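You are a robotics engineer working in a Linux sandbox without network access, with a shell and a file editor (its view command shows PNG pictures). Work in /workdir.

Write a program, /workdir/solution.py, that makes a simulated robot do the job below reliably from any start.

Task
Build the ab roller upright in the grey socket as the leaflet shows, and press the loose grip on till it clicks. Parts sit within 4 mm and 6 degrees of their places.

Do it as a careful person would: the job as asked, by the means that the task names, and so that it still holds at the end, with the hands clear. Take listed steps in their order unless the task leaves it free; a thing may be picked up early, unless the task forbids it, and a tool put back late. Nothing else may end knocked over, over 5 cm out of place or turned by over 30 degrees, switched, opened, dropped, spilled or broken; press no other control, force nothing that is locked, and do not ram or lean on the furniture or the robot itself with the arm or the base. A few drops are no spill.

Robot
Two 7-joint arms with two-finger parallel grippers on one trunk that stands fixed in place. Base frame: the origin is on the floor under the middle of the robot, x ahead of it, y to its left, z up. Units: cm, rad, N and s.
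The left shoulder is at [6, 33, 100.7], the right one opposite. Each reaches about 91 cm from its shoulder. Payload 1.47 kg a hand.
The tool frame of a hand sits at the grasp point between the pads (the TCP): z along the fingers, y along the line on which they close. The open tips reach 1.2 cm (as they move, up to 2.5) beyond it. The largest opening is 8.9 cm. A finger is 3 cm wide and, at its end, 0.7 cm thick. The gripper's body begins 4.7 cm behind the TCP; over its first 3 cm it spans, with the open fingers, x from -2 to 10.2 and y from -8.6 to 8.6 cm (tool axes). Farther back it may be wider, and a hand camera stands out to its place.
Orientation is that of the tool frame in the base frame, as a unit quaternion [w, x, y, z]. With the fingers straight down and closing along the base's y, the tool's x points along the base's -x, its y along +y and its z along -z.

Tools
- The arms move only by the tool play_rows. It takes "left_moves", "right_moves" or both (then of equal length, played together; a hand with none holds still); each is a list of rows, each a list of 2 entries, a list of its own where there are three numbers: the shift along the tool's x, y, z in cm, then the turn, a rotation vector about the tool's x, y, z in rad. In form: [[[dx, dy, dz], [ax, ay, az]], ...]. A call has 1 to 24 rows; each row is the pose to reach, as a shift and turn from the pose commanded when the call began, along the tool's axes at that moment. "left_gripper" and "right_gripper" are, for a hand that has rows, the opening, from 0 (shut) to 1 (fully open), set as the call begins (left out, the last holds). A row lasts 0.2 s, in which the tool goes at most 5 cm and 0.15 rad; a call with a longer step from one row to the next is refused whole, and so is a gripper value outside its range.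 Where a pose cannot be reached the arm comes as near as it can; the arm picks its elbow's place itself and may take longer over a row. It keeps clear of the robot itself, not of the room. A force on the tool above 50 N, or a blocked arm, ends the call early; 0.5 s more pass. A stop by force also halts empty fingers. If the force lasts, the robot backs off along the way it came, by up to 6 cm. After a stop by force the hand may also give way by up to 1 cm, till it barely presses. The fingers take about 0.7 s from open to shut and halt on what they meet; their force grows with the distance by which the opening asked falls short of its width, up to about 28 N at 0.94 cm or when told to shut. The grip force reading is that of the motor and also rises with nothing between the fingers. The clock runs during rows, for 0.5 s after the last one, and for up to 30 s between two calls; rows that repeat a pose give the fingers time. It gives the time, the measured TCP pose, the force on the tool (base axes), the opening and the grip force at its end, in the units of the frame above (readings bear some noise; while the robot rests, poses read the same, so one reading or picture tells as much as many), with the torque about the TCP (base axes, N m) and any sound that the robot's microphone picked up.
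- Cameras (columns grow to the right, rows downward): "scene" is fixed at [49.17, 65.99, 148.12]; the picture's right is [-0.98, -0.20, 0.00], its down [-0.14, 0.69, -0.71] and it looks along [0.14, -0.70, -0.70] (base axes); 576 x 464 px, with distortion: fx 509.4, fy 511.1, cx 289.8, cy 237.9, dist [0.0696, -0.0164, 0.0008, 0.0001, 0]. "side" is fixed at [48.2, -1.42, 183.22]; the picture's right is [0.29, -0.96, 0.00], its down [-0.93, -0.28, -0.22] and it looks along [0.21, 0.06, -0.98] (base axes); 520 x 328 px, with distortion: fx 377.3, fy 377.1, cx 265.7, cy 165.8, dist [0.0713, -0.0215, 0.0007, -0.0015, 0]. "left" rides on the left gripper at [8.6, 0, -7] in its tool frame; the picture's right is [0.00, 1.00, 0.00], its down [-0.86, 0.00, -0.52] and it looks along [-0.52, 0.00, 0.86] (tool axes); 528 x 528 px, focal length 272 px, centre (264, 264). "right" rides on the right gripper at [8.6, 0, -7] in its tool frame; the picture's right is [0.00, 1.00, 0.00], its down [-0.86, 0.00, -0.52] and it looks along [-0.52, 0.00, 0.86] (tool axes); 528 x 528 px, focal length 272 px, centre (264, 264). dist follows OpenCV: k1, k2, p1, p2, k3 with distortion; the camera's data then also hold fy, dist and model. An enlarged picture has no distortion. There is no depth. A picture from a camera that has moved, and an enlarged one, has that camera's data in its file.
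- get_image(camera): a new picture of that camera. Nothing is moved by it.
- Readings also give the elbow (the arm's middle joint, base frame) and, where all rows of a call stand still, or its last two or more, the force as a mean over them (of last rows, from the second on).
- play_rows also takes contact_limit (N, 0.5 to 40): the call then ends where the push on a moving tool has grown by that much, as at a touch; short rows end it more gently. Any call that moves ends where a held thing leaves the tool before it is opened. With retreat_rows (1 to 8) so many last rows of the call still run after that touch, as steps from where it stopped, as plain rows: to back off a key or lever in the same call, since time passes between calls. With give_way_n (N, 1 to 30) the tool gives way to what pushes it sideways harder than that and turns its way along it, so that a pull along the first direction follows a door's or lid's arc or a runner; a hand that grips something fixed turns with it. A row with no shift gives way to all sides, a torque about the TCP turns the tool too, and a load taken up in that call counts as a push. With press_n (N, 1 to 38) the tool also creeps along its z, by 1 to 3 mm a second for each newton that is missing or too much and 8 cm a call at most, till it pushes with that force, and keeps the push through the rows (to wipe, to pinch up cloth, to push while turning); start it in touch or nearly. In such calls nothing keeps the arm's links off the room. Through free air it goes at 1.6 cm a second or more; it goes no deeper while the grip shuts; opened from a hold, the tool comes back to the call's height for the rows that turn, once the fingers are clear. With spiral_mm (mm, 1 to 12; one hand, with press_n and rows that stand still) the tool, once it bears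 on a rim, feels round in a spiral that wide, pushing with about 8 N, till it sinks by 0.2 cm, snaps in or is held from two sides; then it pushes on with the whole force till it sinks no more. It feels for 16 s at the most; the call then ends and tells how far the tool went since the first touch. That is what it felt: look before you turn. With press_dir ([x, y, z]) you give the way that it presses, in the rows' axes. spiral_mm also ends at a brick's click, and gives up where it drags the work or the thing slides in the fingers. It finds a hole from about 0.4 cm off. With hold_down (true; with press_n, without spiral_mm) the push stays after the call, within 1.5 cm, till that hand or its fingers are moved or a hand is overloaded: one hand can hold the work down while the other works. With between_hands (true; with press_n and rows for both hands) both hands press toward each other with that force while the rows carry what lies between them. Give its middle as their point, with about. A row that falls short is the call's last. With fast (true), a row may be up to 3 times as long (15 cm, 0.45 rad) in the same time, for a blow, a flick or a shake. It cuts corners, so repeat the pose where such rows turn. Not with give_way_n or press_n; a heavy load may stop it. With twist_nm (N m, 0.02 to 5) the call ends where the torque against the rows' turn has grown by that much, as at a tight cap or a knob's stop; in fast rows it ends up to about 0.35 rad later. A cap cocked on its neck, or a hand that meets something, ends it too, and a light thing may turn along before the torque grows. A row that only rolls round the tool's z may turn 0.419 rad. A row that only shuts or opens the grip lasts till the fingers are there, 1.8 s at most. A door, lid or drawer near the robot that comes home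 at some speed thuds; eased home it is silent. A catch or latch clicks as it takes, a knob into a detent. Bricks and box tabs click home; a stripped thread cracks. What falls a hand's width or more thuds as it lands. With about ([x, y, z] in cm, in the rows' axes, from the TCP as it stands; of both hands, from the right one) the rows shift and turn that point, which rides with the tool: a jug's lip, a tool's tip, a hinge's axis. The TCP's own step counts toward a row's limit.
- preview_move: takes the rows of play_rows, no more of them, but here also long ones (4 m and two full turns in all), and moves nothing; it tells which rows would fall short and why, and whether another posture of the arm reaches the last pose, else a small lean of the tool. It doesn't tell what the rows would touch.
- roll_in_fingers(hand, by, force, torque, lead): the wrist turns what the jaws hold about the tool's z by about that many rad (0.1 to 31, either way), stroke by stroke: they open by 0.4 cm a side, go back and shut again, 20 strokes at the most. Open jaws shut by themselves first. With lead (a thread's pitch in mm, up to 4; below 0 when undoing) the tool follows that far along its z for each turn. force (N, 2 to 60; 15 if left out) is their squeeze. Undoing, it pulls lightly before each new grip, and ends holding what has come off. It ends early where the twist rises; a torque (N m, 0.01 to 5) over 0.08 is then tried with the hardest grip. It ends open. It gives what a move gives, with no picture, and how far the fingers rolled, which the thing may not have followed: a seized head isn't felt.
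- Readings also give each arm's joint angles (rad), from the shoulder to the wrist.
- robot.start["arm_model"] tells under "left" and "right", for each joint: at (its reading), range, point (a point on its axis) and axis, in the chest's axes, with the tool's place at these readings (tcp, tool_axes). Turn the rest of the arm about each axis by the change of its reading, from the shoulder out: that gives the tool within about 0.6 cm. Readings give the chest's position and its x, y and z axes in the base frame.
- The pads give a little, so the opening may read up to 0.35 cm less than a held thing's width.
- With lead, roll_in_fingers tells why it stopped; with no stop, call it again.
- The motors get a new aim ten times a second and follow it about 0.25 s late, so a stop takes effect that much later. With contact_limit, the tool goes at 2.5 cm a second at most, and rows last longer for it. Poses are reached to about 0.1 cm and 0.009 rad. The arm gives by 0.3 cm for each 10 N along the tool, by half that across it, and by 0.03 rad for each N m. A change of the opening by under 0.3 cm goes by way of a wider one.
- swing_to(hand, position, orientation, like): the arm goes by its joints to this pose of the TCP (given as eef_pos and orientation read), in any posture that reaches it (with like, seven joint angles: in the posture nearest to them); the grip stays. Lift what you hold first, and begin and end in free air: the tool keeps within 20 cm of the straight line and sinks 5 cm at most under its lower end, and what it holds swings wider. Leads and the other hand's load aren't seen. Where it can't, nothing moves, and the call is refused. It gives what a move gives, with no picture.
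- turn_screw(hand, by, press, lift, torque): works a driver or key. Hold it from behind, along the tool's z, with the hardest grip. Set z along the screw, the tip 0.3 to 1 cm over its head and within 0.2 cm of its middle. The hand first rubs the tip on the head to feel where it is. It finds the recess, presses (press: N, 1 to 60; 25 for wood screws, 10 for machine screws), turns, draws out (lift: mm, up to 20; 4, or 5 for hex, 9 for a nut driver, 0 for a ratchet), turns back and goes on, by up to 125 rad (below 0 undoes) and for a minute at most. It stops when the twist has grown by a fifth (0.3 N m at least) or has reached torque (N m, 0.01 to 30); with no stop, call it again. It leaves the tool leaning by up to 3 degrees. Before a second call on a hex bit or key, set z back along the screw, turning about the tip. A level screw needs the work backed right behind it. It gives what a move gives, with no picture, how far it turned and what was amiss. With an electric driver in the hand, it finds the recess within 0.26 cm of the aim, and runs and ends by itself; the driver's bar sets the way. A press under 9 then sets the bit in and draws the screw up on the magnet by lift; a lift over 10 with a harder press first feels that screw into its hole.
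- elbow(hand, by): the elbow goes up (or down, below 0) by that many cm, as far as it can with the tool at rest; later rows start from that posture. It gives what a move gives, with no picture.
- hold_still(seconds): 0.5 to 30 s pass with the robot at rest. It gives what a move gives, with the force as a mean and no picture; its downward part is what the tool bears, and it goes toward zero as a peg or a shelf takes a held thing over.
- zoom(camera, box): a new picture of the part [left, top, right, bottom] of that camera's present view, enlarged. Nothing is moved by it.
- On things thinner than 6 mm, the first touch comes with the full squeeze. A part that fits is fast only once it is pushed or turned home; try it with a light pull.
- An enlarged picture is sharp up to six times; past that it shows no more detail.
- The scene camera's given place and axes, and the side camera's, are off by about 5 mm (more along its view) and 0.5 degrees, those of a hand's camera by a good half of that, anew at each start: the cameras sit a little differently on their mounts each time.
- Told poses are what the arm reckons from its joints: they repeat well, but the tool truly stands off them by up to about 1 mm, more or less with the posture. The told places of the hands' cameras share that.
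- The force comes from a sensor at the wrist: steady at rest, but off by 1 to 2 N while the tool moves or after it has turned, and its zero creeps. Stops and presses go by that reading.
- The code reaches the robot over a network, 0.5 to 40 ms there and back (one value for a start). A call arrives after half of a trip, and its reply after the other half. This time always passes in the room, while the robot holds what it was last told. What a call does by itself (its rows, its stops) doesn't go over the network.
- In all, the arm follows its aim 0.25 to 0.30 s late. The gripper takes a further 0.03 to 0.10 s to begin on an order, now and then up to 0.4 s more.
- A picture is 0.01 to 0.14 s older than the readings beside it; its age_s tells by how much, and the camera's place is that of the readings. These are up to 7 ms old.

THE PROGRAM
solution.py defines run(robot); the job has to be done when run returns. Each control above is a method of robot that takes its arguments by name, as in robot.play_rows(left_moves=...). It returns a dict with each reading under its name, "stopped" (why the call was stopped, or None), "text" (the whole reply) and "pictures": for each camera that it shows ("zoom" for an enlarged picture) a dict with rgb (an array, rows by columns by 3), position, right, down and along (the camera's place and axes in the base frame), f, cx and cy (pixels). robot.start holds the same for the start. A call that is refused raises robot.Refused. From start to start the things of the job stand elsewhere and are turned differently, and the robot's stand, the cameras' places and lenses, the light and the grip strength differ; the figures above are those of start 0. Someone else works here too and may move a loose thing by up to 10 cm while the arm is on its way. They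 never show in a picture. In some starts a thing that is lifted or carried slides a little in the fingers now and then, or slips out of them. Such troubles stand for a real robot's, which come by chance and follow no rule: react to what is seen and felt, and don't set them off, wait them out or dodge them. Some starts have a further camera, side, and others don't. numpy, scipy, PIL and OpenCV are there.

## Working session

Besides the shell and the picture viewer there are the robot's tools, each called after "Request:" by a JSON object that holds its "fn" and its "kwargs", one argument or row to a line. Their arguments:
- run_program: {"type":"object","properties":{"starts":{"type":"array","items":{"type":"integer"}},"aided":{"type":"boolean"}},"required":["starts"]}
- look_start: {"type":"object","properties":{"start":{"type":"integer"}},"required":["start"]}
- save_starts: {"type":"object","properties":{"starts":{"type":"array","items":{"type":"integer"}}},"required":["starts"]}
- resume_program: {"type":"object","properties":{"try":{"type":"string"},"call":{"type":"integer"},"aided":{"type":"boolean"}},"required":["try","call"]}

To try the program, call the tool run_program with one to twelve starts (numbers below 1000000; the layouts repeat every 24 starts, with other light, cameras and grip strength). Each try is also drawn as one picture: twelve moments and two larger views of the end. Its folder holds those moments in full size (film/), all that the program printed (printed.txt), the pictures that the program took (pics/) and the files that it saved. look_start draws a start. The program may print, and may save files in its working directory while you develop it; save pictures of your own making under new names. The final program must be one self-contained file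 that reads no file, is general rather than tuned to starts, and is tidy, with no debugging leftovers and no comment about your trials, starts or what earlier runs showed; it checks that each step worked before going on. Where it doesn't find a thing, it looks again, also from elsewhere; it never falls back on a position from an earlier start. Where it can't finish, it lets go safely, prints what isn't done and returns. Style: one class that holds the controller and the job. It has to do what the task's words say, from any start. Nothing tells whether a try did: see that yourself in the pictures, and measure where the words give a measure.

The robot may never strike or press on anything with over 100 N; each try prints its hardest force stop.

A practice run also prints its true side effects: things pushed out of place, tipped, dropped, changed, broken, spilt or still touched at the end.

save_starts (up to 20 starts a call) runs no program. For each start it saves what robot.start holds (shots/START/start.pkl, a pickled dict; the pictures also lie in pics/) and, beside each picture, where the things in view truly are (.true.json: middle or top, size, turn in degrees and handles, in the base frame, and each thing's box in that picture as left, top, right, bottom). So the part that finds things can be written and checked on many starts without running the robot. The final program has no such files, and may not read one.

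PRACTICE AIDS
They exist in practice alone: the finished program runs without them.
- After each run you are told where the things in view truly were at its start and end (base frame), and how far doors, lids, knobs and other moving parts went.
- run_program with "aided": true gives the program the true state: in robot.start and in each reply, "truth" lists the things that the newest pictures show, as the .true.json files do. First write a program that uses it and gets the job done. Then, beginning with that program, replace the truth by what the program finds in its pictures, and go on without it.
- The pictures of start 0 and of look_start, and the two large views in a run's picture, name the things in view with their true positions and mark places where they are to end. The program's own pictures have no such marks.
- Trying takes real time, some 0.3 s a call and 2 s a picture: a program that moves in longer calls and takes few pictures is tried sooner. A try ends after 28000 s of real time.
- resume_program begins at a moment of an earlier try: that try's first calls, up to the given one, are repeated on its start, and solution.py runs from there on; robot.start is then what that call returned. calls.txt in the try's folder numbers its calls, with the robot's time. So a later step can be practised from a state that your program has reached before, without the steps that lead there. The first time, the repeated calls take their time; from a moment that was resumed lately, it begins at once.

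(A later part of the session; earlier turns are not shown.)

Request:
{"fn": "run_program", "kwargs": {
  "starts": [1200,1201,1202,1203,1204,1205,1206,1207,1208,1209,1210,1211]
}}

```text
start 1200: the program ran to its end; ended at 485 s after 332 calls; force stops 0; side effects: none; picture: runs/035_start1200/film.png
truly, at the start (base frame, cm): roller axle middle [55.4, 19.6, 77.5], turned 2.0 degrees; spacer ring middle [56.7, -18.0, 74.5], turned -51.0 degrees; roller wheel middle [73.7, 14.3, 75.5], turned -157.0 degrees; roller wheel middle [75.7, -24.6, 75.5], turned -41.0 degrees; spacer ring middle [54.3, -25.4, 74.5], turned -73.0 degrees; roller grip middle [54.2, -41.6, 79.2], turned -93.0 degrees; axle rest middle [55.4, 21.6, 75.7], turned -88.0 degrees
truly, at the end (base frame, cm): roller axle middle [71.0, -6.0, 88.5], turned -25.0 degrees; spacer ring middle [71.1, -6.0, 86.5], turned -45.0 degrees; roller wheel middle [71.1, -6.0, 91.5], turned -162.0 degrees; roller wheel middle [71.0, -5.9, 88.5], turned -17.0 degrees; spacer ring middle [71.1, -6.0, 93.5], turned -59.0 degrees; roller grip middle [71.0, -6.0, 99.3], turned -59.0 degrees; axle rest middle [55.3, 21.7, 75.7], turned -88.0 degrees
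Trouble: the wheel is not seen to sit well in the fingers.
Done: the roller stands in its socket, and the grip has clicked.

start 1201: the program ran to its end; ended at 468 s after 341 calls; force stops 0; side effects: none; picture: runs/035_start1201/film.png
truly, at the start (base frame, cm): roller axle middle [54.4, 20.5, 77.5], turned -13.0 degrees; spacer ring middle [62.2, -10.2, 74.5], turned -34.0 degrees; roller wheel middle [75.3, 25.6, 75.5], turned -161.0 degrees; roller wheel middle [72.9, -27.5, 75.5], turned -5.0 degrees; spacer ring middle [57.5, -30.2, 74.5], turned -62.0 degrees; roller grip middle [54.2, -42.6, 79.2], turned -71.0 degrees; axle rest middle [54.9, 22.4, 75.7], turned -103.0 degrees
truly, at the end (base frame, cm): roller axle middle [71.0, -6.0, 88.5], turned -26.0 degrees; spacer ring middle [71.0, -6.0, 86.5], turned -31.0 degrees; roller wheel middle [71.0, -6.0, 91.5], turned -160.0 degrees; roller wheel middle [71.0, -6.0, 88.5], turned -17.0 degrees; spacer ring middle [71.0, -6.0, 93.5], turned -44.0 degrees; roller grip middle [71.0, -6.0, 99.3], turned -37.0 degrees; axle rest middle [54.9, 22.5, 75.7], turned -103.0 degrees
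Trouble: the ring is no longer where it was.
Done: the roller stands in its socket, and the grip has clicked.

start 1202: the program ran to its end; ended at 455 s after 326 calls; force stops 0; side effects: none; picture: runs/035_start1202/film.png
truly, at the start (base frame, cm): roller axle middle [57.6, 25.0, 77.5], turned -10.0 degrees; spacer ring middle [61.7, -9.2, 74.5], turned -94.0 degrees; roller wheel middle [75.3, 24.3, 75.5], turned -148.0 degrees; roller wheel middle [75.9, -32.9, 75.5], turned -11.0 degrees; spacer ring middle [61.0, -19.7, 74.5], turned -9.0 degrees; roller grip middle [62.3, -40.4, 79.2], turned -87.0 degrees; axle rest middle [58.0, 27.0, 75.7], turned -100.0 degrees
truly, at the end (base frame, cm): roller axle middle [71.0, -6.0, 88.5], turned -26.0 degrees; spacer ring middle [71.0, -6.0, 86.5], turned -105.0 degrees; roller wheel middle [71.1, -6.0, 91.5], turned -163.0 degrees; roller wheel middle [71.1, -5.9, 88.5], turned -17.0 degrees; spacer ring middle [71.0, -5.9, 93.5], turned 2.0 degrees; roller grip middle [71.0, -6.0, 99.3], turned -56.0 degrees; axle rest middle [58.0, 27.0, 75.7], turned -100.0 degrees
Trouble: the ring is no longer where it was.
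Done: the roller stands in its socket, and the grip has clicked.

start 1203: the program ran to its end; ended at 1091 s after 840 calls; force stops 0; side effects: none; picture: runs/035_start1203/film.png
truly, at the start (base frame, cm): roller axle middle [56.2, 15.1, 77.5], turned 6.0 degrees; spacer ring middle [53.8, -22.3, 74.5], turned -73.0 degrees; roller wheel middle [73.1, 20.7, 75.5], turned -127.0 degrees; roller wheel middle [73.7, -26.6, 75.5], turned -25.0 degrees; spacer ring middle [54.2, -30.0, 74.5], turned -34.0 degrees; roller grip middle [54.7, -42.6, 79.2], turned -63.0 degrees; axle rest middle [56.0, 17.1, 75.7], turned -84.0 degrees
truly, at the end (base frame, cm): roller axle middle [71.0, -6.0, 88.5], turned -27.0 degrees; spacer ring middle [70.9, -5.9, 86.5], turned 13.0 degrees; roller wheel middle [70.9, -6.0, 88.5], turned -162.0 degrees; roller wheel middle [71.0, -6.0, 91.5], turned -16.0 degrees; spacer ring middle [71.0, -6.0, 93.5], turned -81.0 degrees; roller grip middle [54.7, -42.6, 79.2], turned -63.0 degrees; axle rest middle [56.0, 17.1, 75.7], turned -84.0 degrees
Trouble: no loose wheel is to be seen where a hand can take it.
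Trouble: no loose wheel is to be seen where a hand can take it.
Trouble: the ring is not seen to sit well in the fingers.
Trouble: the ring is not seen to sit well in the fingers.
Trouble: no loose ring is to be seen where a hand can take it.
Trouble: the ring is not seen to sit well in the fingers.
Trouble: no loose wheel is to be seen where a hand can take it.
Trouble: no loose wheel is to be seen where a hand can take it.
Not done: wheel, ring, grip not built in.

start 1204: the program ran to its end; ended at 438 s after 322 calls; force stops 0; side effects: none; picture: runs/035_start1204/film.png
truly, at the start (base frame, cm): roller axle middle [54.9, 13.3, 77.5], turned 8.0 degrees; spacer ring middle [54.2, -21.5, 74.5], turned -53.0 degrees; roller wheel middle [74.6, 17.1, 75.5], turned -114.0 degrees; roller wheel middle [75.9, -26.4, 75.5], turned -23.0 degrees; spacer ring middle [54.7, -30.8, 74.5], turned -42.0 degrees; roller grip middle [58.0, -37.9, 79.2], turned -84.0 degrees; axle rest middle [54.7, 15.3, 75.7], turned -82.0 degrees
truly, at the end (base frame, cm): roller axle middle [71.0, -6.0, 88.5], turned -26.0 degrees; spacer ring middle [71.0, -6.0, 86.5], turned -11.0 degrees; roller wheel middle [71.0, -6.0, 91.5], turned -89.0 degrees; roller wheel middle [71.0, -6.0, 88.5], turned -16.0 degrees; spacer ring middle [71.0, -5.9, 93.5], turned -23.0 degrees; roller grip middle [71.0, -6.0, 99.3], turned -56.0 degrees; axle rest middle [54.7, 15.3, 75.7], turned -82.0 degrees
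Trouble: the ring is no longer where it was.
Done: the roller stands in its socket, and the grip has clicked.

start 1205: the program ran to its end; ended at 419 s after 296 calls; force stops 0; side effects: none; picture: runs/035_start1205/film.png
truly, at the start (base frame, cm): roller axle middle [57.7, 9.9, 77.5], turned -4.0 degrees; spacer ring middle [54.4, -15.7, 74.5], turned -36.0 degrees; roller wheel middle [76.3, 25.3, 75.5], turned -142.0 degrees; roller wheel middle [77.3, -27.3, 75.5], turned -38.0 degrees; spacer ring middle [61.4, -23.0, 74.5], turned -56.0 degrees; roller grip middle [62.6, -45.7, 79.2], turned -90.0 degrees; axle rest middle [57.9, 12.0, 75.7], turned -94.0 degrees
truly, at the end (base frame, cm): roller axle middle [71.0, -6.0, 88.5], turned -23.0 degrees; spacer ring middle [71.0, -5.9, 86.5], turned -31.0 degrees; roller wheel middle [71.1, -6.0, 91.5], turned -162.0 degrees; roller wheel middle [71.0, -5.9, 88.5], turned -18.0 degrees; spacer ring middle [71.0, -6.0, 93.5], turned -43.0 degrees; roller grip middle [71.0, -6.0, 99.3], turned -53.0 degrees; axle rest middle [58.0, 12.0, 75.7], turned -94.0 degrees
Done: the roller stands in its socket, and the grip has clicked.

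start 1206: the program ran to its end; ended at 644 s after 453 calls; force stops 0; side effects: none; picture: runs/035_start1206/film.png
truly, at the start (base frame, cm): roller axle middle [56.7, 14.0, 77.5], turned -21.0 degrees; spacer ring middle [55.9, -23.6, 74.5], turned -92.0 degrees; roller wheel middle [76.9, 22.5, 75.5], turned -162.0 degrees; roller wheel middle [77.6, -33.9, 75.5], turned -20.0 degrees; spacer ring middle [61.1, -32.1, 74.5], turned -37.0 degrees; roller grip middle [52.9, -43.2, 79.2], turned -115.0 degrees
truly, at the end (base frame, cm): roller axle middle [71.0, -6.0, 88.5], turned -26.0 degrees; spacer ring middle [71.0, -5.9, 86.5], turned -22.0 degrees; roller wheel middle [71.0, -6.0, 91.5], turned -162.0 degrees; roller wheel middle [71.0, -5.9, 88.5], turned -17.0 degrees; spacer ring middle [71.0, -5.9, 93.5], turned -18.0 degrees; roller grip middle [71.0, -6.0, 99.3], turned -53.0 degrees; axle rest middle [57.5, 15.9, 75.7], turned -111.0 degrees
Trouble: the ring is no longer where it was.
Trouble: the wheel is not in the fingers.
Trouble: the grip is not in the fingers.
Trouble: the grip is not in the fingers.
Done: the roller stands in its socket, and the grip has clicked.

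start 1207: the program ran to its end; ended at 438 s after 301 calls; force stops 0; side effects: none; picture: runs/035_start1207/film.png
truly, at the start (base frame, cm): roller axle middle [55.0, 20.2, 77.5], turned 9.0 degrees; spacer ring middle [58.3, -22.7, 74.5], turned -29.0 degrees; roller wheel middle [73.0, 18.7, 75.5], turned -163.0 degrees; roller wheel middle [76.6, -32.7, 75.5], turned -17.0 degrees; spacer ring middle [53.8, -32.8, 74.5], turned -51.0 degrees; roller grip middle [68.9, -46.5, 79.2], turned -88.0 degrees; axle rest middle [54.8, 22.2, 75.7], turned -81.0 degrees
truly, at the end (base frame, cm): roller axle middle [71.0, -6.0, 88.5], turned -26.0 degrees; spacer ring middle [71.0, -6.0, 86.5], turned -19.0 degrees; roller wheel middle [71.0, -6.1, 88.5], turned -162.0 degrees; roller wheel middle [71.0, -6.0, 91.5], turned -18.0 degrees; spacer ring middle [71.0, -6.0, 93.5], turned -29.0 degrees; roller grip middle [71.0, -6.0, 99.3], turned -55.0 degrees; axle rest middle [54.7, 22.2, 75.7], turned -81.0 degrees
Done: the roller stands in its socket, and the grip has clicked.

start 1208: the program ran to its end; ended at 420 s after 295 calls; force stops 0; side effects: none; picture: runs/035_start1208/film.png
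truly, at the start (base frame, cm): roller axle middle [55.9, 11.1, 77.5], turned 10.0 degrees; spacer ring middle [61.0, -21.8, 74.5], turned -24.0 degrees; roller wheel middle [74.8, 20.1, 75.5], turned -123.0 degrees; roller wheel middle [76.1, -27.1, 75.5], turned -28.0 degrees; spacer ring middle [59.6, -31.4, 74.5], turned -72.0 degrees; roller grip middle [53.8, -42.2, 79.2], turned -104.0 degrees; axle rest middle [55.6, 13.1, 75.7], turned -80.0 degrees
truly, at the end (base frame, cm): roller axle middle [71.0, -6.0, 88.5], turned -26.0 degrees; spacer ring middle [71.0, -6.0, 86.5], turned -14.0 degrees; roller wheel middle [71.0, -6.0, 91.5], turned -163.0 degrees; roller wheel middle [71.0, -6.0, 88.5], turned -18.0 degrees; spacer ring middle [71.0, -6.0, 93.5], turned -51.0 degrees; roller grip middle [71.0, -6.0, 99.3], turned -71.0 degrees; axle rest middle [55.6, 13.1, 75.7], turned -80.0 degrees
Done: the roller stands in its socket, and the grip has clicked.

start 1209: the program ran to its end; ended at 419 s after 301 calls; force stops 0; side effects: none; picture: runs/035_start1209/film.png
truly, at the start (base frame, cm): roller axle middle [54.8, 15.7, 77.5], turned 6.0 degrees; spacer ring middle [53.9, -12.4, 74.5], turned -62.0 degrees; roller wheel middle [76.0, 19.0, 75.5], turned -153.0 degrees; roller wheel middle [74.5, -23.7, 75.5], turned -64.0 degrees; spacer ring middle [52.5, -25.2, 74.5], turned -40.0 degrees; roller grip middle [63.9, -44.4, 79.2], turned -62.0 degrees; axle rest middle [54.6, 17.7, 75.7], turned -84.0 degrees
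truly, at the end (base frame, cm): roller axle middle [71.0, -6.0, 88.5], turned -25.0 degrees; spacer ring middle [71.0, -6.0, 86.5], turned -62.0 degrees; roller wheel middle [70.9, -6.0, 91.5], turned -163.0 degrees; roller wheel middle [71.0, -5.9, 88.5], turned -90.0 degrees; spacer ring middle [71.0, -6.0, 93.5], turned -23.0 degrees; roller grip middle [71.0, -6.0, 99.3], turned -29.0 degrees; axle rest middle [54.5, 17.7, 75.7], turned -84.0 degrees
Done: the roller stands in its socket, and the grip has clicked.

start 1210: the program ran to its end; ended at 420 s after 305 calls; force stops 0; side effects: none; picture: runs/035_start1210/film.png
truly, at the start (base frame, cm): roller axle middle [56.0, 19.7, 77.5], turned -11.0 degrees; spacer ring middle [54.7, -20.4, 74.5], turned -57.0 degrees; roller wheel middle [76.0, 25.2, 75.5], turned -164.0 degrees; roller wheel middle [75.9, -29.8, 75.5], turned -28.0 degrees; spacer ring middle [54.3, -27.2, 74.5], turned -51.0 degrees; roller grip middle [62.3, -44.9, 79.2], turned -68.0 degrees; axle rest middle [56.5, 21.7, 75.7], turned -101.0 degrees
truly, at the end (base frame, cm): roller axle middle [71.0, -6.0, 88.5], turned -26.0 degrees; spacer ring middle [71.0, -6.1, 86.5], turned -49.0 degrees; roller wheel middle [71.0, -6.0, 91.5], turned -162.0 degrees; roller wheel middle [71.0, -5.9, 88.5], turned -16.0 degrees; spacer ring middle [71.0, -6.0, 93.5], turned -36.0 degrees; roller grip middle [71.0, -6.0, 99.3], turned -35.0 degrees; axle rest middle [56.4, 21.7, 75.7], turned -101.0 degrees
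Done: the roller stands in its socket, and the grip has clicked.

start 1211: the program ran to its end; ended at 443 s after 307 calls; force stops 0; side effects: none; picture: runs/035_start1211/film.png
truly, at the start (base frame, cm): roller axle middle [54.4, 22.3, 77.5], turned -7.0 degrees; spacer ring middle [58.4, -19.6, 74.5], turned -91.0 degrees; roller wheel middle [73.7, 17.6, 75.5], turned -162.0 degrees; roller wheel middle [72.5, -24.2, 75.5], turned -16.0 degrees; spacer ring middle [52.9, -30.5, 74.5], turned -39.0 degrees; roller grip middle [69.9, -39.3, 79.2], turned -108.0 degrees; axle rest middle [54.7, 24.3, 75.7], turned -97.0 degrees
truly, at the end (base frame, cm): roller axle middle [71.0, -5.9, 88.5], turned -28.0 degrees; spacer ring middle [71.0, -5.9, 86.5], turned -83.0 degrees; roller wheel middle [71.1, -5.9, 91.5], turned -162.0 degrees; roller wheel middle [71.0, -5.9, 88.5], turned -17.0 degrees; spacer ring middle [71.0, -6.0, 93.5], turned -20.0 degrees; roller grip middle [71.0, -5.9, 99.3], turned -81.0 degrees; axle rest middle [54.7, 24.3, 75.7], turned -97.0 degrees
Done: the roller stands in its socket, and the grip has clicked.
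```

```bash
cd /workdir; ls runs | tail -15; ls runs/035_start1203 runs/035_start1203/pics | head -80; cat runs/035_start1203/printed.txt
```

```text
033_start98
033_start99
034_start94
035_start1200
035_start1201
035_start1202
035_start1203
035_start1204
035_start1205
035_start1206
035_start1207
035_start1208
035_start1209
035_start1210
035_start1211
runs/035_start1203:
calls.txt
film
film.png
pics
printed.txt
solution.py

runs/035_start1203/pics:
000_left.json
000_left.png
000_right.json
000_right.png
000_scene.json
000_scene.png
000_side.json
000_side.png
005_left.json
005_left.png
007_right.json
007_right.png
008_left.json
008_left.png
009_right.json
009_right.png
019_left.json
019_left.png
020_zoom.json
020_zoom.png
036_right.json
036_right.png
037_zoom.json
037_zoom.png
045_left.json
045_left.png
046_right.json
046_right.png
048_left.json
048_left.png
052_zoom.json
052_zoom.png
063_zoom.json
063_zoom.png
083_zoom.json
083_zoom.png
087_zoom.json
087_zoom.png
089_zoom.json
089_zoom.png
109_zoom.json
109_zoom.png
117_left.json
117_left.png
118_right.json
118_right.png
123_right.json
123_right.png
127_zoom.json
127_zoom.png
144_zoom.json
144_zoom.png
172_left.json
172_left.png
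173_right.json
173_right.png
178_right.json
178_right.png
181_zoom.json
181_zoom.png
192_left.json
192_left.png
196_zoom.json
196_zoom.png
199_zoom.json
199_zoom.png
210_zoom.json
210_zoom.png
213_zoom.json
213_zoom.png
215_zoom.json
Trouble: no loose wheel is to be seen where a hand can take it.
Trouble: no loose wheel is to be seen where a hand can take it.
Trouble: the ring is not seen to sit well in the fingers.
Trouble: the ring is not seen to sit well in the fingers.
Trouble: no loose ring is to be seen where a hand can take it.
Trouble: the ring is not seen to sit well in the fingers.
Trouble: no loose wheel is to be seen where a hand can take it.
Trouble: no loose wheel is to be seen where a hand can take it.
Not done: wheel, ring, grip not built in.
```

```bash
cd /workdir; sed -n 1,520p dev/main.py
```

```text
"""Builds the ab roller in its socket: axle, ring, two wheels, ring, and the loose grip.

Lengths are in cm and angles in rad. A pose is a 4 x 4 matrix. A part's frame has its origin in
the middle of the face that is lowest in the finished roller, its z along the axle and, for a
wheel, its x along a spoke. The hands work leaning forward with the camera on top, so that the
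axle passes in front of the gripper and the camera looks down on what the fingers hold.
"""
from contextlib import suppress
from itertools import chain, product
from types import SimpleNamespace as Bag

import cv2
import numpy as np
from numpy.linalg import inv, norm
from scipy.spatial import cKDTree
from scipy.spatial.transform import Rotation

UP = np.array([0.0, 0.0, 1.0])
LEVEL = 1 - UP
SIDE = {"left": 1, "right": -1}
OTHER = {"left": "right", "right": "left"}
TABLE = Bag(z=74.0, front=48.0, middle=70.0, back=89.0, right=-66.0, left=55.0)   # up to the leaflet
WIDEST = 8.9

# The parts. A profile is the (radius, height) polygon of what shows the part's colour.
GRIP_PROFILE = [(0, 0), (2.08, 0), (2.08, 0.4), (1.49, 0.4), (1.49, 10.1), (1.2, 10.5), (0, 10.5)]
KINDS = {
    "socket": Bag(colour="grey", height=5.0, size=2.7, profile=[(0, 0), (2.7, 0), (2.7, 5), (0, 5)]),
    "axle": Bag(colour="red", height=10.5, size=6.0, width=1.6, opening=5.0,
                profile=[(r, 10.5 - z) for r, z in reversed(GRIP_PROFILE)]),
    "ring": Bag(colour="yellow", height=1.0, size=2.0, width=3.8, opening=5.2,
                profile=[(1.0, 0), (1.85, 0), (1.9, 0.05), (1.9, 0.95), (1.85, 1), (1.0, 1),
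                         (0.85, 0.85), (0.85, 0.15)]),
    "wheel": Bag(colour="blue", height=3.0, size=8.0, width=1.7, opening=3.6),
    "grip": Bag(colour="red", height=10.5, size=6.0, width=3.0, opening=6.0, profile=GRIP_PROFILE),
}
STEPS = ("axle", "ring", "wheel", "wheel", "ring", "grip")
DISCS = ("ring", "wheel")
AXLE_LENGTH = 26.1
PLATE_HEIGHT = 1.5
SPOKE_PITCH = 2 * np.pi / 5
ROD_BOX = np.array([[(-0.75, -0.75, 10.7), (0.75, 0.75, AXLE_LENGTH)]])
SOCKET_BOX = np.array([[(-2.4, -2.4, -1), (2.4, 2.4, 5)]])
TRIES, SEARCHES = 14, 3     # for each step

# How far a part may have shifted and turned between the pads, along and about the tool's axes.
PLAY = {"axle": ((2, 0.03, 2), (0.005, 0.3, 0.005)), "grip": ((2, 0.03, 2), (0.005, 0.3, 0.005)),
        "ring": ((0.7, 0.03, 0.7), 0.003), "wheel": ((0.7, 0.2, 0.7), (0.1, 0.3, 0.1))}

# The hand camera as drawn (columns: right, down, along, place), and the edges of one wide open
# finger that it sees in outline (start, end, outward), in the tool frame.
MOUNT = np.array([[0, -0.8561, -0.5168, 8.6], [1, 0, 0, 0], [0, -0.5168, 0.8561, -7.0], [0, 0, 0, 1]])
CAMERA_LEAN = 0.543
FINGER_EDGES = np.array([[(1.61, 5.12, -0.1), (1.61, 5.12, 0.6), (0, 1, 0)],
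                         [(-0.95, 4.435, 1.025), (1.05, 4.435, 1.025), (0, -1, 1)],
                         [(-1.41, 4.436, -2.2), (-1.41, 4.436, 0.5), (-1, -1, 0)],
                         [(1.44, 4.7, 1.115), (1.44, 5.0, 1.115), (0, 0, 1)],
                         [(0.84, 5.796, -2.2), (0.84, 5.796, -0.8), (0, 1, 0)]])


# ---------------------------------------------------------------- poses

def unit(v):
    v = np.asarray(v, float)
    return v / np.maximum(norm(v, axis=-1, keepdims=True), 1e-9)


def rotation(vector):
    return cv2.Rodrigues(np.asarray(vector, float))[0]


def rotation_vector(matrix):
    return Rotation.from_matrix(matrix[:3, :3]).as_rotvec()


def wrap(angle, period=2 * np.pi):
    return (angle + period / 2) % period - period / 2


def heading(angle):
    angle = np.asarray(angle, float)
    return np.stack([np.cos(angle), np.sin(angle), 0 * angle], -1)


def azimuth(v):
    return np.arctan2(v[1], v[0])


def make_pose(at, axes=np.eye(3)):
    pose = np.eye(4)
    pose[:3, :3], pose[:3, 3] = axes, at
    return pose


def carry(pose, points):
    return np.asarray(points, float) @ pose[:3, :3].T + pose[:3, 3]


def shifted(pose, by):
    return make_pose(pose[:3, 3] + by, pose[:3, :3])


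def turned(pose, vector, about):
    spin = rotation(vector)
    return make_pose(about + spin @ (pose[:3, 3] - about), spin @ pose[:3, :3])


def distance(a, b):
    return norm(a[:3, 3] - b[:3, 3])


def slant(pose):
    """The angle between a pose's z and straight up."""
    return np.arccos(np.clip(pose[2, 2], -1, 1))


def leaning(toward, lean):
    """Tool axes, camera on top, with the fingers leaning from straight down toward an azimuth."""
    z = heading(toward) * np.sin(lean) - UP * np.cos(lean)
    x = heading(toward) * np.cos(lean) + UP * np.sin(lean)
    return np.c_[x, np.cross(z, x), z]


def between(poses, step, turn=0.11):
    """Poses along straight legs through the given ones, without the first."""
    out = []
    for a, b in zip(poses, poses[1:]):
        shift, spin = b[:3, 3] - a[:3, 3], rotation_vector(inv(a) @ b)
        count = int(np.ceil(max(norm(shift) / step, norm(spin) / turn, 1)))
        out += [make_pose(a[:3, 3] + shift * s, a[:3, :3] @ rotation(spin * s))
                for s in np.arange(1, count + 1) / count]
    return out


# ---------------------------------------------------------------- arm and shapes

def forward(arm, joints):
    """The tool's pose, and a point and the axis of each joint."""
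    link, points, axes = make_pose(arm.base), [], []
    for point, axis, angle in zip(arm.point, arm.axis, joints - arm.at):
        points.append(carry(link, point))
        axes.append(link[:3, :3] @ axis)
        spin = rotation(axis * angle)
        link = link @ make_pose(point - spin @ point, spin)
    return link @ arm.tool, np.array(points), np.array(axes)


def inverse(arm, pose, joints=None):
    """Joint angles for a pose, near the given ones or else with the elbow up; None if out of reach."""
    tidy_rounds = 25 if joints is None else 0
    joints = np.array([0, 0.2, 0, 2.0, 0, 0.3, 0] if joints is None else joints, float)
    for i in range(tidy_rounds + 20):
        tool, points, axes = forward(arm, joints)
        error = np.r_[(pose - tool)[:3, 3] / 30, rotation_vector(pose[:3, :3] @ tool[:3, :3].T)]
        if i >= tidy_rounds and norm(error) < 2e-3:
            return joints
        jacobian = np.r_[np.cross(axes, tool[:3, 3] - points).T / 30, axes.T]
        solve = jacobian.T @ inv(jacobian @ jacobian.T + 1e-3 * np.eye(6))
        change = solve @ error
        if i < tidy_rounds:
            change -= (np.eye(7) - solve @ jacobian) @ (joints * [0, 0, 0.4, 0, 0.1, 0, 0])
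        change *= min(1, 0.4 / (np.abs(change).max() + 1e-9))
        joints = np.clip(joints + change, arm.range[:, 0] + 0.06, arm.range[:, 1] - 0.06)
    return None


def next_posture(arm, pose, joints):
    """Joint angles for a pose close by, with the elbow as far up as a swing that keeps to the line can bring it."""
    tidy = inverse(arm, pose)
    for share in () if tidy is None else (1, 0.5, 0.25, 0):
        posture = inverse(arm, pose, joints + share * (tidy - joints))
        if posture is not None:
            start, half, end = (forward(arm, angles)[0] for angles in np.linspace(joints, posture, 3))
            if distance(half, (start + end) / 2) < 0.8 and np.abs(posture - joints).max() < 0.8:
                return posture
    return None


def plan_swings(arm, way, joints):
    """Short swings (pose, joint angles) along straight legs; none if the arm cannot follow them."""
    swings = []
    for pose in between(way, 7.0, 0.25):
        joints = next_posture(arm, pose, joints)
        if joints is None:
            return []
        swings.append((pose, joints))
    return swings


def steadiness(joints):
    """How far a posture is from the dead point, where the wrist is straight and the upper arm upright."""
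    return np.hypot(joints[1] / 0.25, (joints[5] + 0.15) / 0.6)


def suits_rows(postures):
    """Rows wind the joints up where the wrist turns far, and near the dead point."""
    postures = np.linspace(postures[:-1], postures[1:], 3).reshape(-1, 7)
    return np.ptp(postures[:, 2::2], axis=0).max() < 0.7 and min(map(steadiness, postures)) > 1


def fingertip(opening):
    """How far the fingertips reach beyond the grasp point."""
    return np.sqrt(5.5 ** 2 - (opening / 2 - 0.9) ** 2) - 3.05


def hand_boxes(opening):
    """The hand as boxes (low corner, high corner) in the tool frame; the first two are the pads."""
    finger = np.array([[(-1.5, 0, -4.1), (1.5, 0.7, 0)], [(-0.8, 0.2, -5.2), (0.8, 1.4, -0.9)],
                       [(-1.3, 0.2, -7.5), (1.3, 3.0, -4.4)], [(-0.7, 3.0, -10), (0.7, 5.1, -5.9)]])
    finger += (0, opening / 2, fingertip(opening))
    both = np.stack([finger, np.sort(finger * (1, -1, 1), axis=1)], 1).reshape(-1, 2, 3)
    body = [[(-2.5, -5.1, -8.4), (2.5, 5.1, -4.8)], [(-3.8, -5.3, -19), (3.8, 5.3, -8.4)],
            [(-5.6, -2.2, -12.1), (-3.2, 2.2, -8.4)], [(7.5, -1.4, -10), (9.8, 1.4, -6.8)],
            [(3.0, -1.4, -13), (10.9, 1.4, -8.4)]]
    return np.concatenate([both, body])


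def box_corners(boxes):
    return np.concatenate([boxes[:, pick, (0, 1, 2)] for pick in product((0, 1), repeat=3)])


def box_distance(boxes, points):
    """The least distance from any of the points to any of the boxes, below 0 inside."""
    if len(points) == 0:
        return np.inf
    out = np.maximum(boxes[:, None, 0] - points, points - boxes[:, None, 1])
    return (norm(out.clip(0), axis=-1) + out.max(-1).clip(None, 0)).min()


def behind_boxes(boxes, eye, points):
    """Which points the boxes hide from the eye."""
    way = points - eye
    way[np.abs(way) < 1e-9] = 1e-9
    ends = (boxes[:, :, None] + np.array([-0.12, 0.12])[:, None, None] - eye) / way
    enter, leave = ends.min(1).max(-1), ends.max(1).min(-1)
    return ((enter < leave) & (enter < 1) & (enter > 0)).any(0)


def segment_distance(a, b, points):
    along = ((points - a) @ (b - a) / ((b - a) @ (b - a))).clip(0, 1)
    return norm(points - a - along[:, None] * (b - a), axis=1)


def over_table(point):
    return TABLE.front - 3 < point[0] < TABLE.back + 6 and TABLE.right < point[1] < TABLE.left


def headroom(points):
    """The least room between the points and the table or the leaflet that slopes up behind it."""
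    above = points[:, 2] - TABLE.z
    return np.minimum(above, (above + TABLE.back - points[:, 0]) / np.sqrt(2)).min()


def block(low, high):
    """Points that fill a box."""
    return np.array(list(product(*(np.linspace(a, b, int((b - a) / 0.8) + 2) for a, b in zip(low, high)))))


def tube(radius, low, high):
    """Points on an upright cylinder."""
    rim = radius * heading(np.linspace(0, 2 * np.pi, int(radius * 10) + 4, endpoint=False))
    return np.concatenate([rim + z * UP for z in np.linspace(low, high, int((high - low) / 0.8) + 2)])


SURFACES = {
    "socket": np.r_[tube(2.7, 0, 5), tube(1.6, 4.9, 5), block((-7, -6, -PLATE_HEIGHT), (7, 6, 0))],
    "rest": np.r_[block((-10, -3, 0.5), (10, 3, 0.6)), block((-9.6, -2.5, 1), (-8.2, 2.5, 3.5)),
                  block((8.2, -2.5, 1), (9.6, 2.5, 3.5))],
    "axle": np.r_[tube(1.5, 0, 10), tube(2.1, 10.1, 10.5), tube(0.8, 10.5, AXLE_LENGTH)],
    "ring": np.r_[tube(1.9, 0, 1), tube(0.9, 0, 1)],
    "wheel": np.concatenate([tube(8, 0, 3), tube(6.5, 0, 3), tube(1.9, 0, 3)] + [
        block((1.9, -0.45, 0.4), (6.5, 0.45, 2.6)) @ rotation(UP * SPOKE_PITCH * i).T for i in range(5)]),
    "grip": np.r_[tube(2.1, 0, 0.4), tube(1.5, 0.4, 10.5), tube(0.6, 10.4, 10.5)],
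}


def surface(part):
    return carry(part.pose, SURFACES[part.kind])


def flipped(part):
    """The part's pose, turned end over end about the middle of its colour."""
    return part.pose @ make_pose(KINDS[part.kind].height * UP, np.diag([1, -1, -1]))


def middle(part):
    """The middle of what shows the part's colour."""
    return carry(part.pose, UP * KINDS[part.kind].height / 2)


def same_part(a, b):
    """Whether two sightings are too close together to be two parts."""
    return KINDS[a.kind].colour == KINDS[b.kind].colour and norm(middle(a) - middle(b)) < 1.4 * KINDS[a.kind].size


# ---------------------------------------------------------------- pictures

def make_view(picture, pose, gain):
    """A picture with its camera's pose and a mask for each colour of the job."""
    rgb = cv2.GaussianBlur(picture["rgb"] * np.float32(gain / 255), (0, 0), 0.7)
    hue, saturation, value = cv2.split(cv2.cvtColor(rgb, cv2.COLOR_RGB2HSV))
    value = value / np.percentile(value, 85)
    yellow = (hue > 39) & (hue < 66) & (saturation > 0.52) & (value > 0.2)
    wood = (hue > 20) & (hue < 48) & (saturation > 0.27) & (value > 0.2) & ~yellow
    masks = {"red": ((hue < 15) | (hue > 340)) & (saturation > 0.42) & (value > 0.18),
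             "blue": (hue > 205) & (hue < 250) & (saturation > 0.4) & (value > 0.22),
             "yellow": yellow, "wood": wood, "grey": (value < 0.6) & ~wood, "black": value < 0.4}
    return Bag(rgb=rgb, masks=masks, pose=pose, eye=pose[:3, 3], f=picture["f"],
               centre=np.array([picture["cx"], picture["cy"]]) - 0.5, screens=[])


def project(view, points):
    local = (points - view.pose[:3, 3]) @ view.pose[:3, :3]
    return view.centre + view.f * local[..., :2] / np.maximum(local[..., 2:], 0.1)


def on_level(view, pixels, z):
    """Where the rays of the pixels meet the height z."""
    flat = (np.asarray(pixels, float) - view.centre) / view.f
    rays = np.concatenate([flat, np.ones_like(flat[..., :1])], -1) @ view.pose[:3, :3].T
    return view.eye + rays * (z - view.eye[2]) / np.minimum(rays[..., 2:], -1e-3)


def sample(image, pixels):
    pixels = pixels.astype(np.float32)
    return cv2.remap(image, pixels[..., 0], pixels[..., 1], cv2.INTER_LINEAR, borderMode=cv2.BORDER_REPLICATE)


def shows(view, colour, pixels):
    return sample(view.masks[colour].view(np.uint8), pixels) > 0


def visible(view, points):
    """Which points lie in the picture and are not known to be hidden."""
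    pixels = project(view, points)
    seen = ((pixels > 4) & (pixels < np.array(view.rgb.shape[1::-1]) - 5)).all(-1)
    for to_tool, boxes in view.screens:
        seen &= ~behind_boxes(boxes, carry(to_tool, view.eye), carry(to_tool, points))
    return seen


def patches(view, mask, z, least):
    """The patches of a mask, laid on the height z, that cover at least so many cm2 of the table."""
    mask = cv2.morphologyEx(mask.view(np.uint8), cv2.MORPH_OPEN, np.ones((3, 3), np.uint8))
    count, labels, stats, _ = cv2.connectedComponentsWithStats(mask)
    for i in range(1, count):
        if stats[i, cv2.CC_STAT_AREA] > 25:
            points = on_level(view, np.argwhere(labels == i)[:, ::-1], z)
            depth = (points - view.eye) @ view.pose[:3, 2]
            area = (depth ** 3).sum() / (view.eye[2] - z) / view.f ** 2
            if area > least and over_table(points.mean(0)):
                yield points


def lengthwise(patch):
    return np.r_[np.linalg.eigh(np.cov(patch[:, :2].T))[1][:, 1], 0]


def edge_normals(points, tangents, outward, eye):
    normals = unit(np.cross(tangents, eye - points))
    return normals * np.sign((normals * outward).sum(-1, keepdims=True))


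def revolved_outline(profile, eye, glossy):
    """Points and outward normals on the outline of a profile turned about z, as the eye sees it.

    A glossy wall loses its colour at a grazing view, so its edge is left out.
    """
    profile = np.array(profile, float)
    sides = np.roll(profile, -1, 0) - profile
    faces = unit(np.c_[sides[:, 1], -sides[:, 0]])
    around = heading(np.linspace(0, 2 * np.pi, 60, endpoint=False))
    points, normals = [], []
    for i, (radius, z) in enumerate(profile):
        if radius > 0:
            rim = radius * around + z * UP
            a, b = (face[0] * around + face[1] * UP for face in (faces[i - 1], faces[i]))
            facing_a, facing_b = (((eye - rim) * face).sum(1, keepdims=True) for face in (a, b))
            edge = (facing_a * facing_b < 0)[:, 0]
            if glossy:
                grazing = np.maximum(facing_a, facing_b)[:, 0] / norm(eye - rim, axis=1)
                wall = np.where(facing_a[:, 0] > 0, norm(sides[i - 1]), norm(sides[i]))
                edge &= (grazing > 0.5) | (grazing * wall < 0.05)
            points.append(rim[edge])
            normals.append(unit(a * np.abs(facing_b) + b * np.abs(facing_a))[edge])
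        count = int(abs(sides[i, 1]) / 0.2)
        if count:
            cosine = (radius - faces[i, 1] * (eye[2] - z) / faces[i, 0]) / max(norm(eye[:2]), 1e-6)
            if abs(cosine) < 1:
                line = profile[i] + sides[i] * ((np.arange(count) + 0.5) / count)[:, None]
                for out in heading(azimuth(eye) + np.arccos(cosine) * np.array([-1, 1])):
                    points.append(line[:, :1] * out + line[:, 1:] * UP)
                    normals.append(np.tile(faces[i, 0] * out + faces[i, 1] * UP, (count, 1)))
    points, normals = np.concatenate(points), np.concatenate(normals)
    size = profile.max(0) + 0.2
    solid = np.zeros((size[::-1] * 100).astype(int), np.uint8)
    cv2.fillPoly(solid, [np.round((profile + (0, 0.1)) * 100).astype(np.int32)], 1)
    steps = np.linspace(-1, 1, 121)[:, None] * np.hypot(2 * size[0], size[1])
    rays = (points + 0.04 * normals)[:, None] + steps * unit(eye - points)[:, None]
    free = ~sample(solid, np.stack([norm(rays[..., :2], axis=-1), rays[..., 2] + 0.1], -1) * 100).any(1)
    return points[free], normals[free]


def outline(kind, eye):
    """The outline of a part's colour, or of the open fingers, in its own frame."""
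    if kind == "fingers":
        edges = np.repeat(np.r_[FINGER_EDGES, FINGER_EDGES * (1, -1, 1)], 12, axis=0)
        along = edges[:, 1] - edges[:, 0]
        points = edges[:, 0] + along * np.tile(np.linspace(0, 1, 12), 10)[:, None]
        return points, edge_normals(points, along, edges[:, 2], eye)
    if kind == "wheel":
        angles = np.linspace(0, 2 * np.pi, 150, endpoint=False)
        rim, hub = heading(angles), heading(angles[np.abs(wrap(angles, SPOKE_PITCH)) > 0.35][::3])
        hub, face = hub[hub @ eye < 1.9], UP * np.sign(eye[2] - 1.5)
        points, out = np.r_[7.4 * rim + 1.3 * face, 1.9 * hub + 1.47 * face] + 1.5 * UP, np.r_[rim, hub]
        return points, edge_normals(points, np.cross(UP, out), out, eye)
    points, normals = revolved_outline(KINDS[kind].profile, eye, glossy=kind == "ring")
    if kind == "axle":
        free = ~behind_boxes(ROD_BOX, eye, points)
        return points[free], normals[free]
    return points, normals


def find_edges(view, colour, points, normals, reach):
    """How far along each normal the colour ends, whether it does, and the pixels in a cm there."""
    pixels = project(view, points)
    way = (project(view, points + 0.01 * normals) - pixels) / 0.01
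    scale = np.maximum(norm(way, axis=1), 1e-3)
    way /= scale[:, None]
    span = int(np.clip(reach * np.median(scale), 3, 200)) + 2
    steps = np.arange(-span, span + 1)
    inside = shows(view, colour, pixels[:, None] + steps[:, None] * way[:, None])
    ends = inside[:, :-3] & inside[:, 1:-2] & ~inside[:, 2:-1] & ~inside[:, 3:]
    places = steps[1:-2] + 0.5
    best = places[np.where(ends, np.abs(places), np.inf).argmin(1)]
    strip = sample(view.rgb, pixels[:, None] + (best[:, None] + np.arange(-3, 4))[..., None] * way[:, None])
    if colour not in ("black", "grey"):
        strip -= strip.mean(-1, keepdims=True)
    contrast = strip[:, 0] - strip[:, -1]
    share = np.einsum("nkc,nc->nk", strip - strip[:, -1:], contrast) / ((contrast ** 2).sum(1)[:, None] + 1e-6)
    best = best + np.clip(share.clip(0, 1).sum(1) - 3.5, -2, 2)
    return best / scale, ends.any(1), scale


def fit(views, kind, pose, shift=3.0, turn=0.5, frame=None, reach=1.0):
    """Fits an outline to the pictures, beginning at a pose.

    shift and turn tell how far off that pose may be, along and about the axes of frame (if left
    out: the base's axes, at the part's middle). The result's support is the share of the outline
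    that was found, in the picture that agrees least.
    """
    colour = "black" if kind == "fingers" else KINDS[kind].colour
    if frame is None:
        frame = make_pose(middle(Bag(kind=kind, pose=pose)))
    prior = np.zeros((6, 6))
    prior[:3, :3], prior[3:, 3:] = (frame[:3, :3] / np.square(s) @ frame[:3, :3].T for s in (shift, turn))
    pivot, total = frame[:3, 3], np.zeros(6)
    for search in np.geomspace(reach, 0.12, 10):
        rows, tried = [], []
        for i, view in enumerate(views):
            points, normals = outline(kind, carry(inv(pose), view.eye))
            points, normals = carry(pose, points), normals @ pose[:3, :3].T
            seen = visible(view, points)
            points, normals = points[seen], normals[seen]
            tried.append(len(points))
            if len(points):
                offset, found, scale = find_edges(view, colour, points, normals, search)
                rows += list(np.c_[normals, np.cross(points - pivot, normals), offset,
                                   np.hypot(0.5 / scale, 0.015), np.full(len(points), i)][found])
        if len(rows) < 12:
            return Bag(kind=kind, pose=pose, support=0.0)
        rows = np.array(rows)
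        jacobian, (offset, noise, source) = rows[:, :6], rows[:, 6:].T
        width, change = np.maximum(2 * noise, search / 3), np.zeros(6)
        for _ in range(5):
            weight = 0.25 / (width ** 2 + (offset - jacobian @ change) ** 2)
            change = np.linalg.solve(jacobian.T @ (jacobian * weight[:, None]) + prior,
                                     jacobian.T @ (weight * offset) - prior @ total)
        total += change
        pose, pivot = shifted(turned(pose, change[3:], pivot), change[:3]), pivot + change[:3]
    agrees = np.abs(offset - jacobian @ change) < np.maximum(3 * noise, 0.1)
    support = min((agrees[source == i].sum() / n for i, n in enumerate(tried) if n >= 20), default=0.0)
    return Bag(kind=kind, pose=pose, support=support)


def best_fit(view, kind, guesses, shift, turn, frame):
    """Fits from one guess after another, until the picture agrees well."""
    best = Bag(support=-1.0)
    for guess in guesses:
        seen = fit([view], kind, guess, shift, turn, frame, reach=1.2)
        if seen.support > best.support + 0.03:
            best = seen
        if best.support > 0.85:
            break
    return best


def spun(part, angle):
    """The part, turned about its own axis."""
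    return Bag(kind=part.kind, pose=part.pose @ make_pose(0, rotation(UP * angle)), support=part.support)


def with_spokes(view, wheel):
    """A wheel that lies alone, turned the least way that lays its x along a spoke."""
    angles = np.radians(np.arange(360))
    points = carry(wheel.pose, np.linspace(3, 5.6, 6)[:, None, None] * heading(angles) + 1.5 * UP)
    blue = shows(view, "blue", project(view, points))
    return spun(wheel, np.angle((blue * np.exp(5j * angles)).sum()) / 5)


def with_upper_spokes(view, wheel, below):
    """The same for a wheel on the stack, seen along the axle; below is the part that it lies on."""
    angles, radii = np.radians(np.arange(0, 360, 0.5)), np.linspace(3, 5.1, 6)[:, None]
    points = carry(wheel.pose, radii[..., None] * heading(angles) + 2.6 * UP)
    blue = shows(view, "blue", project(view, points))
    telling = visible(view, points.reshape(-1, 3)).reshape(blue.shape)

    def spokes(angle):
        return np.abs(radii * np.sin(wrap(angles - angle, SPOKE_PITCH))) < 0.45
```

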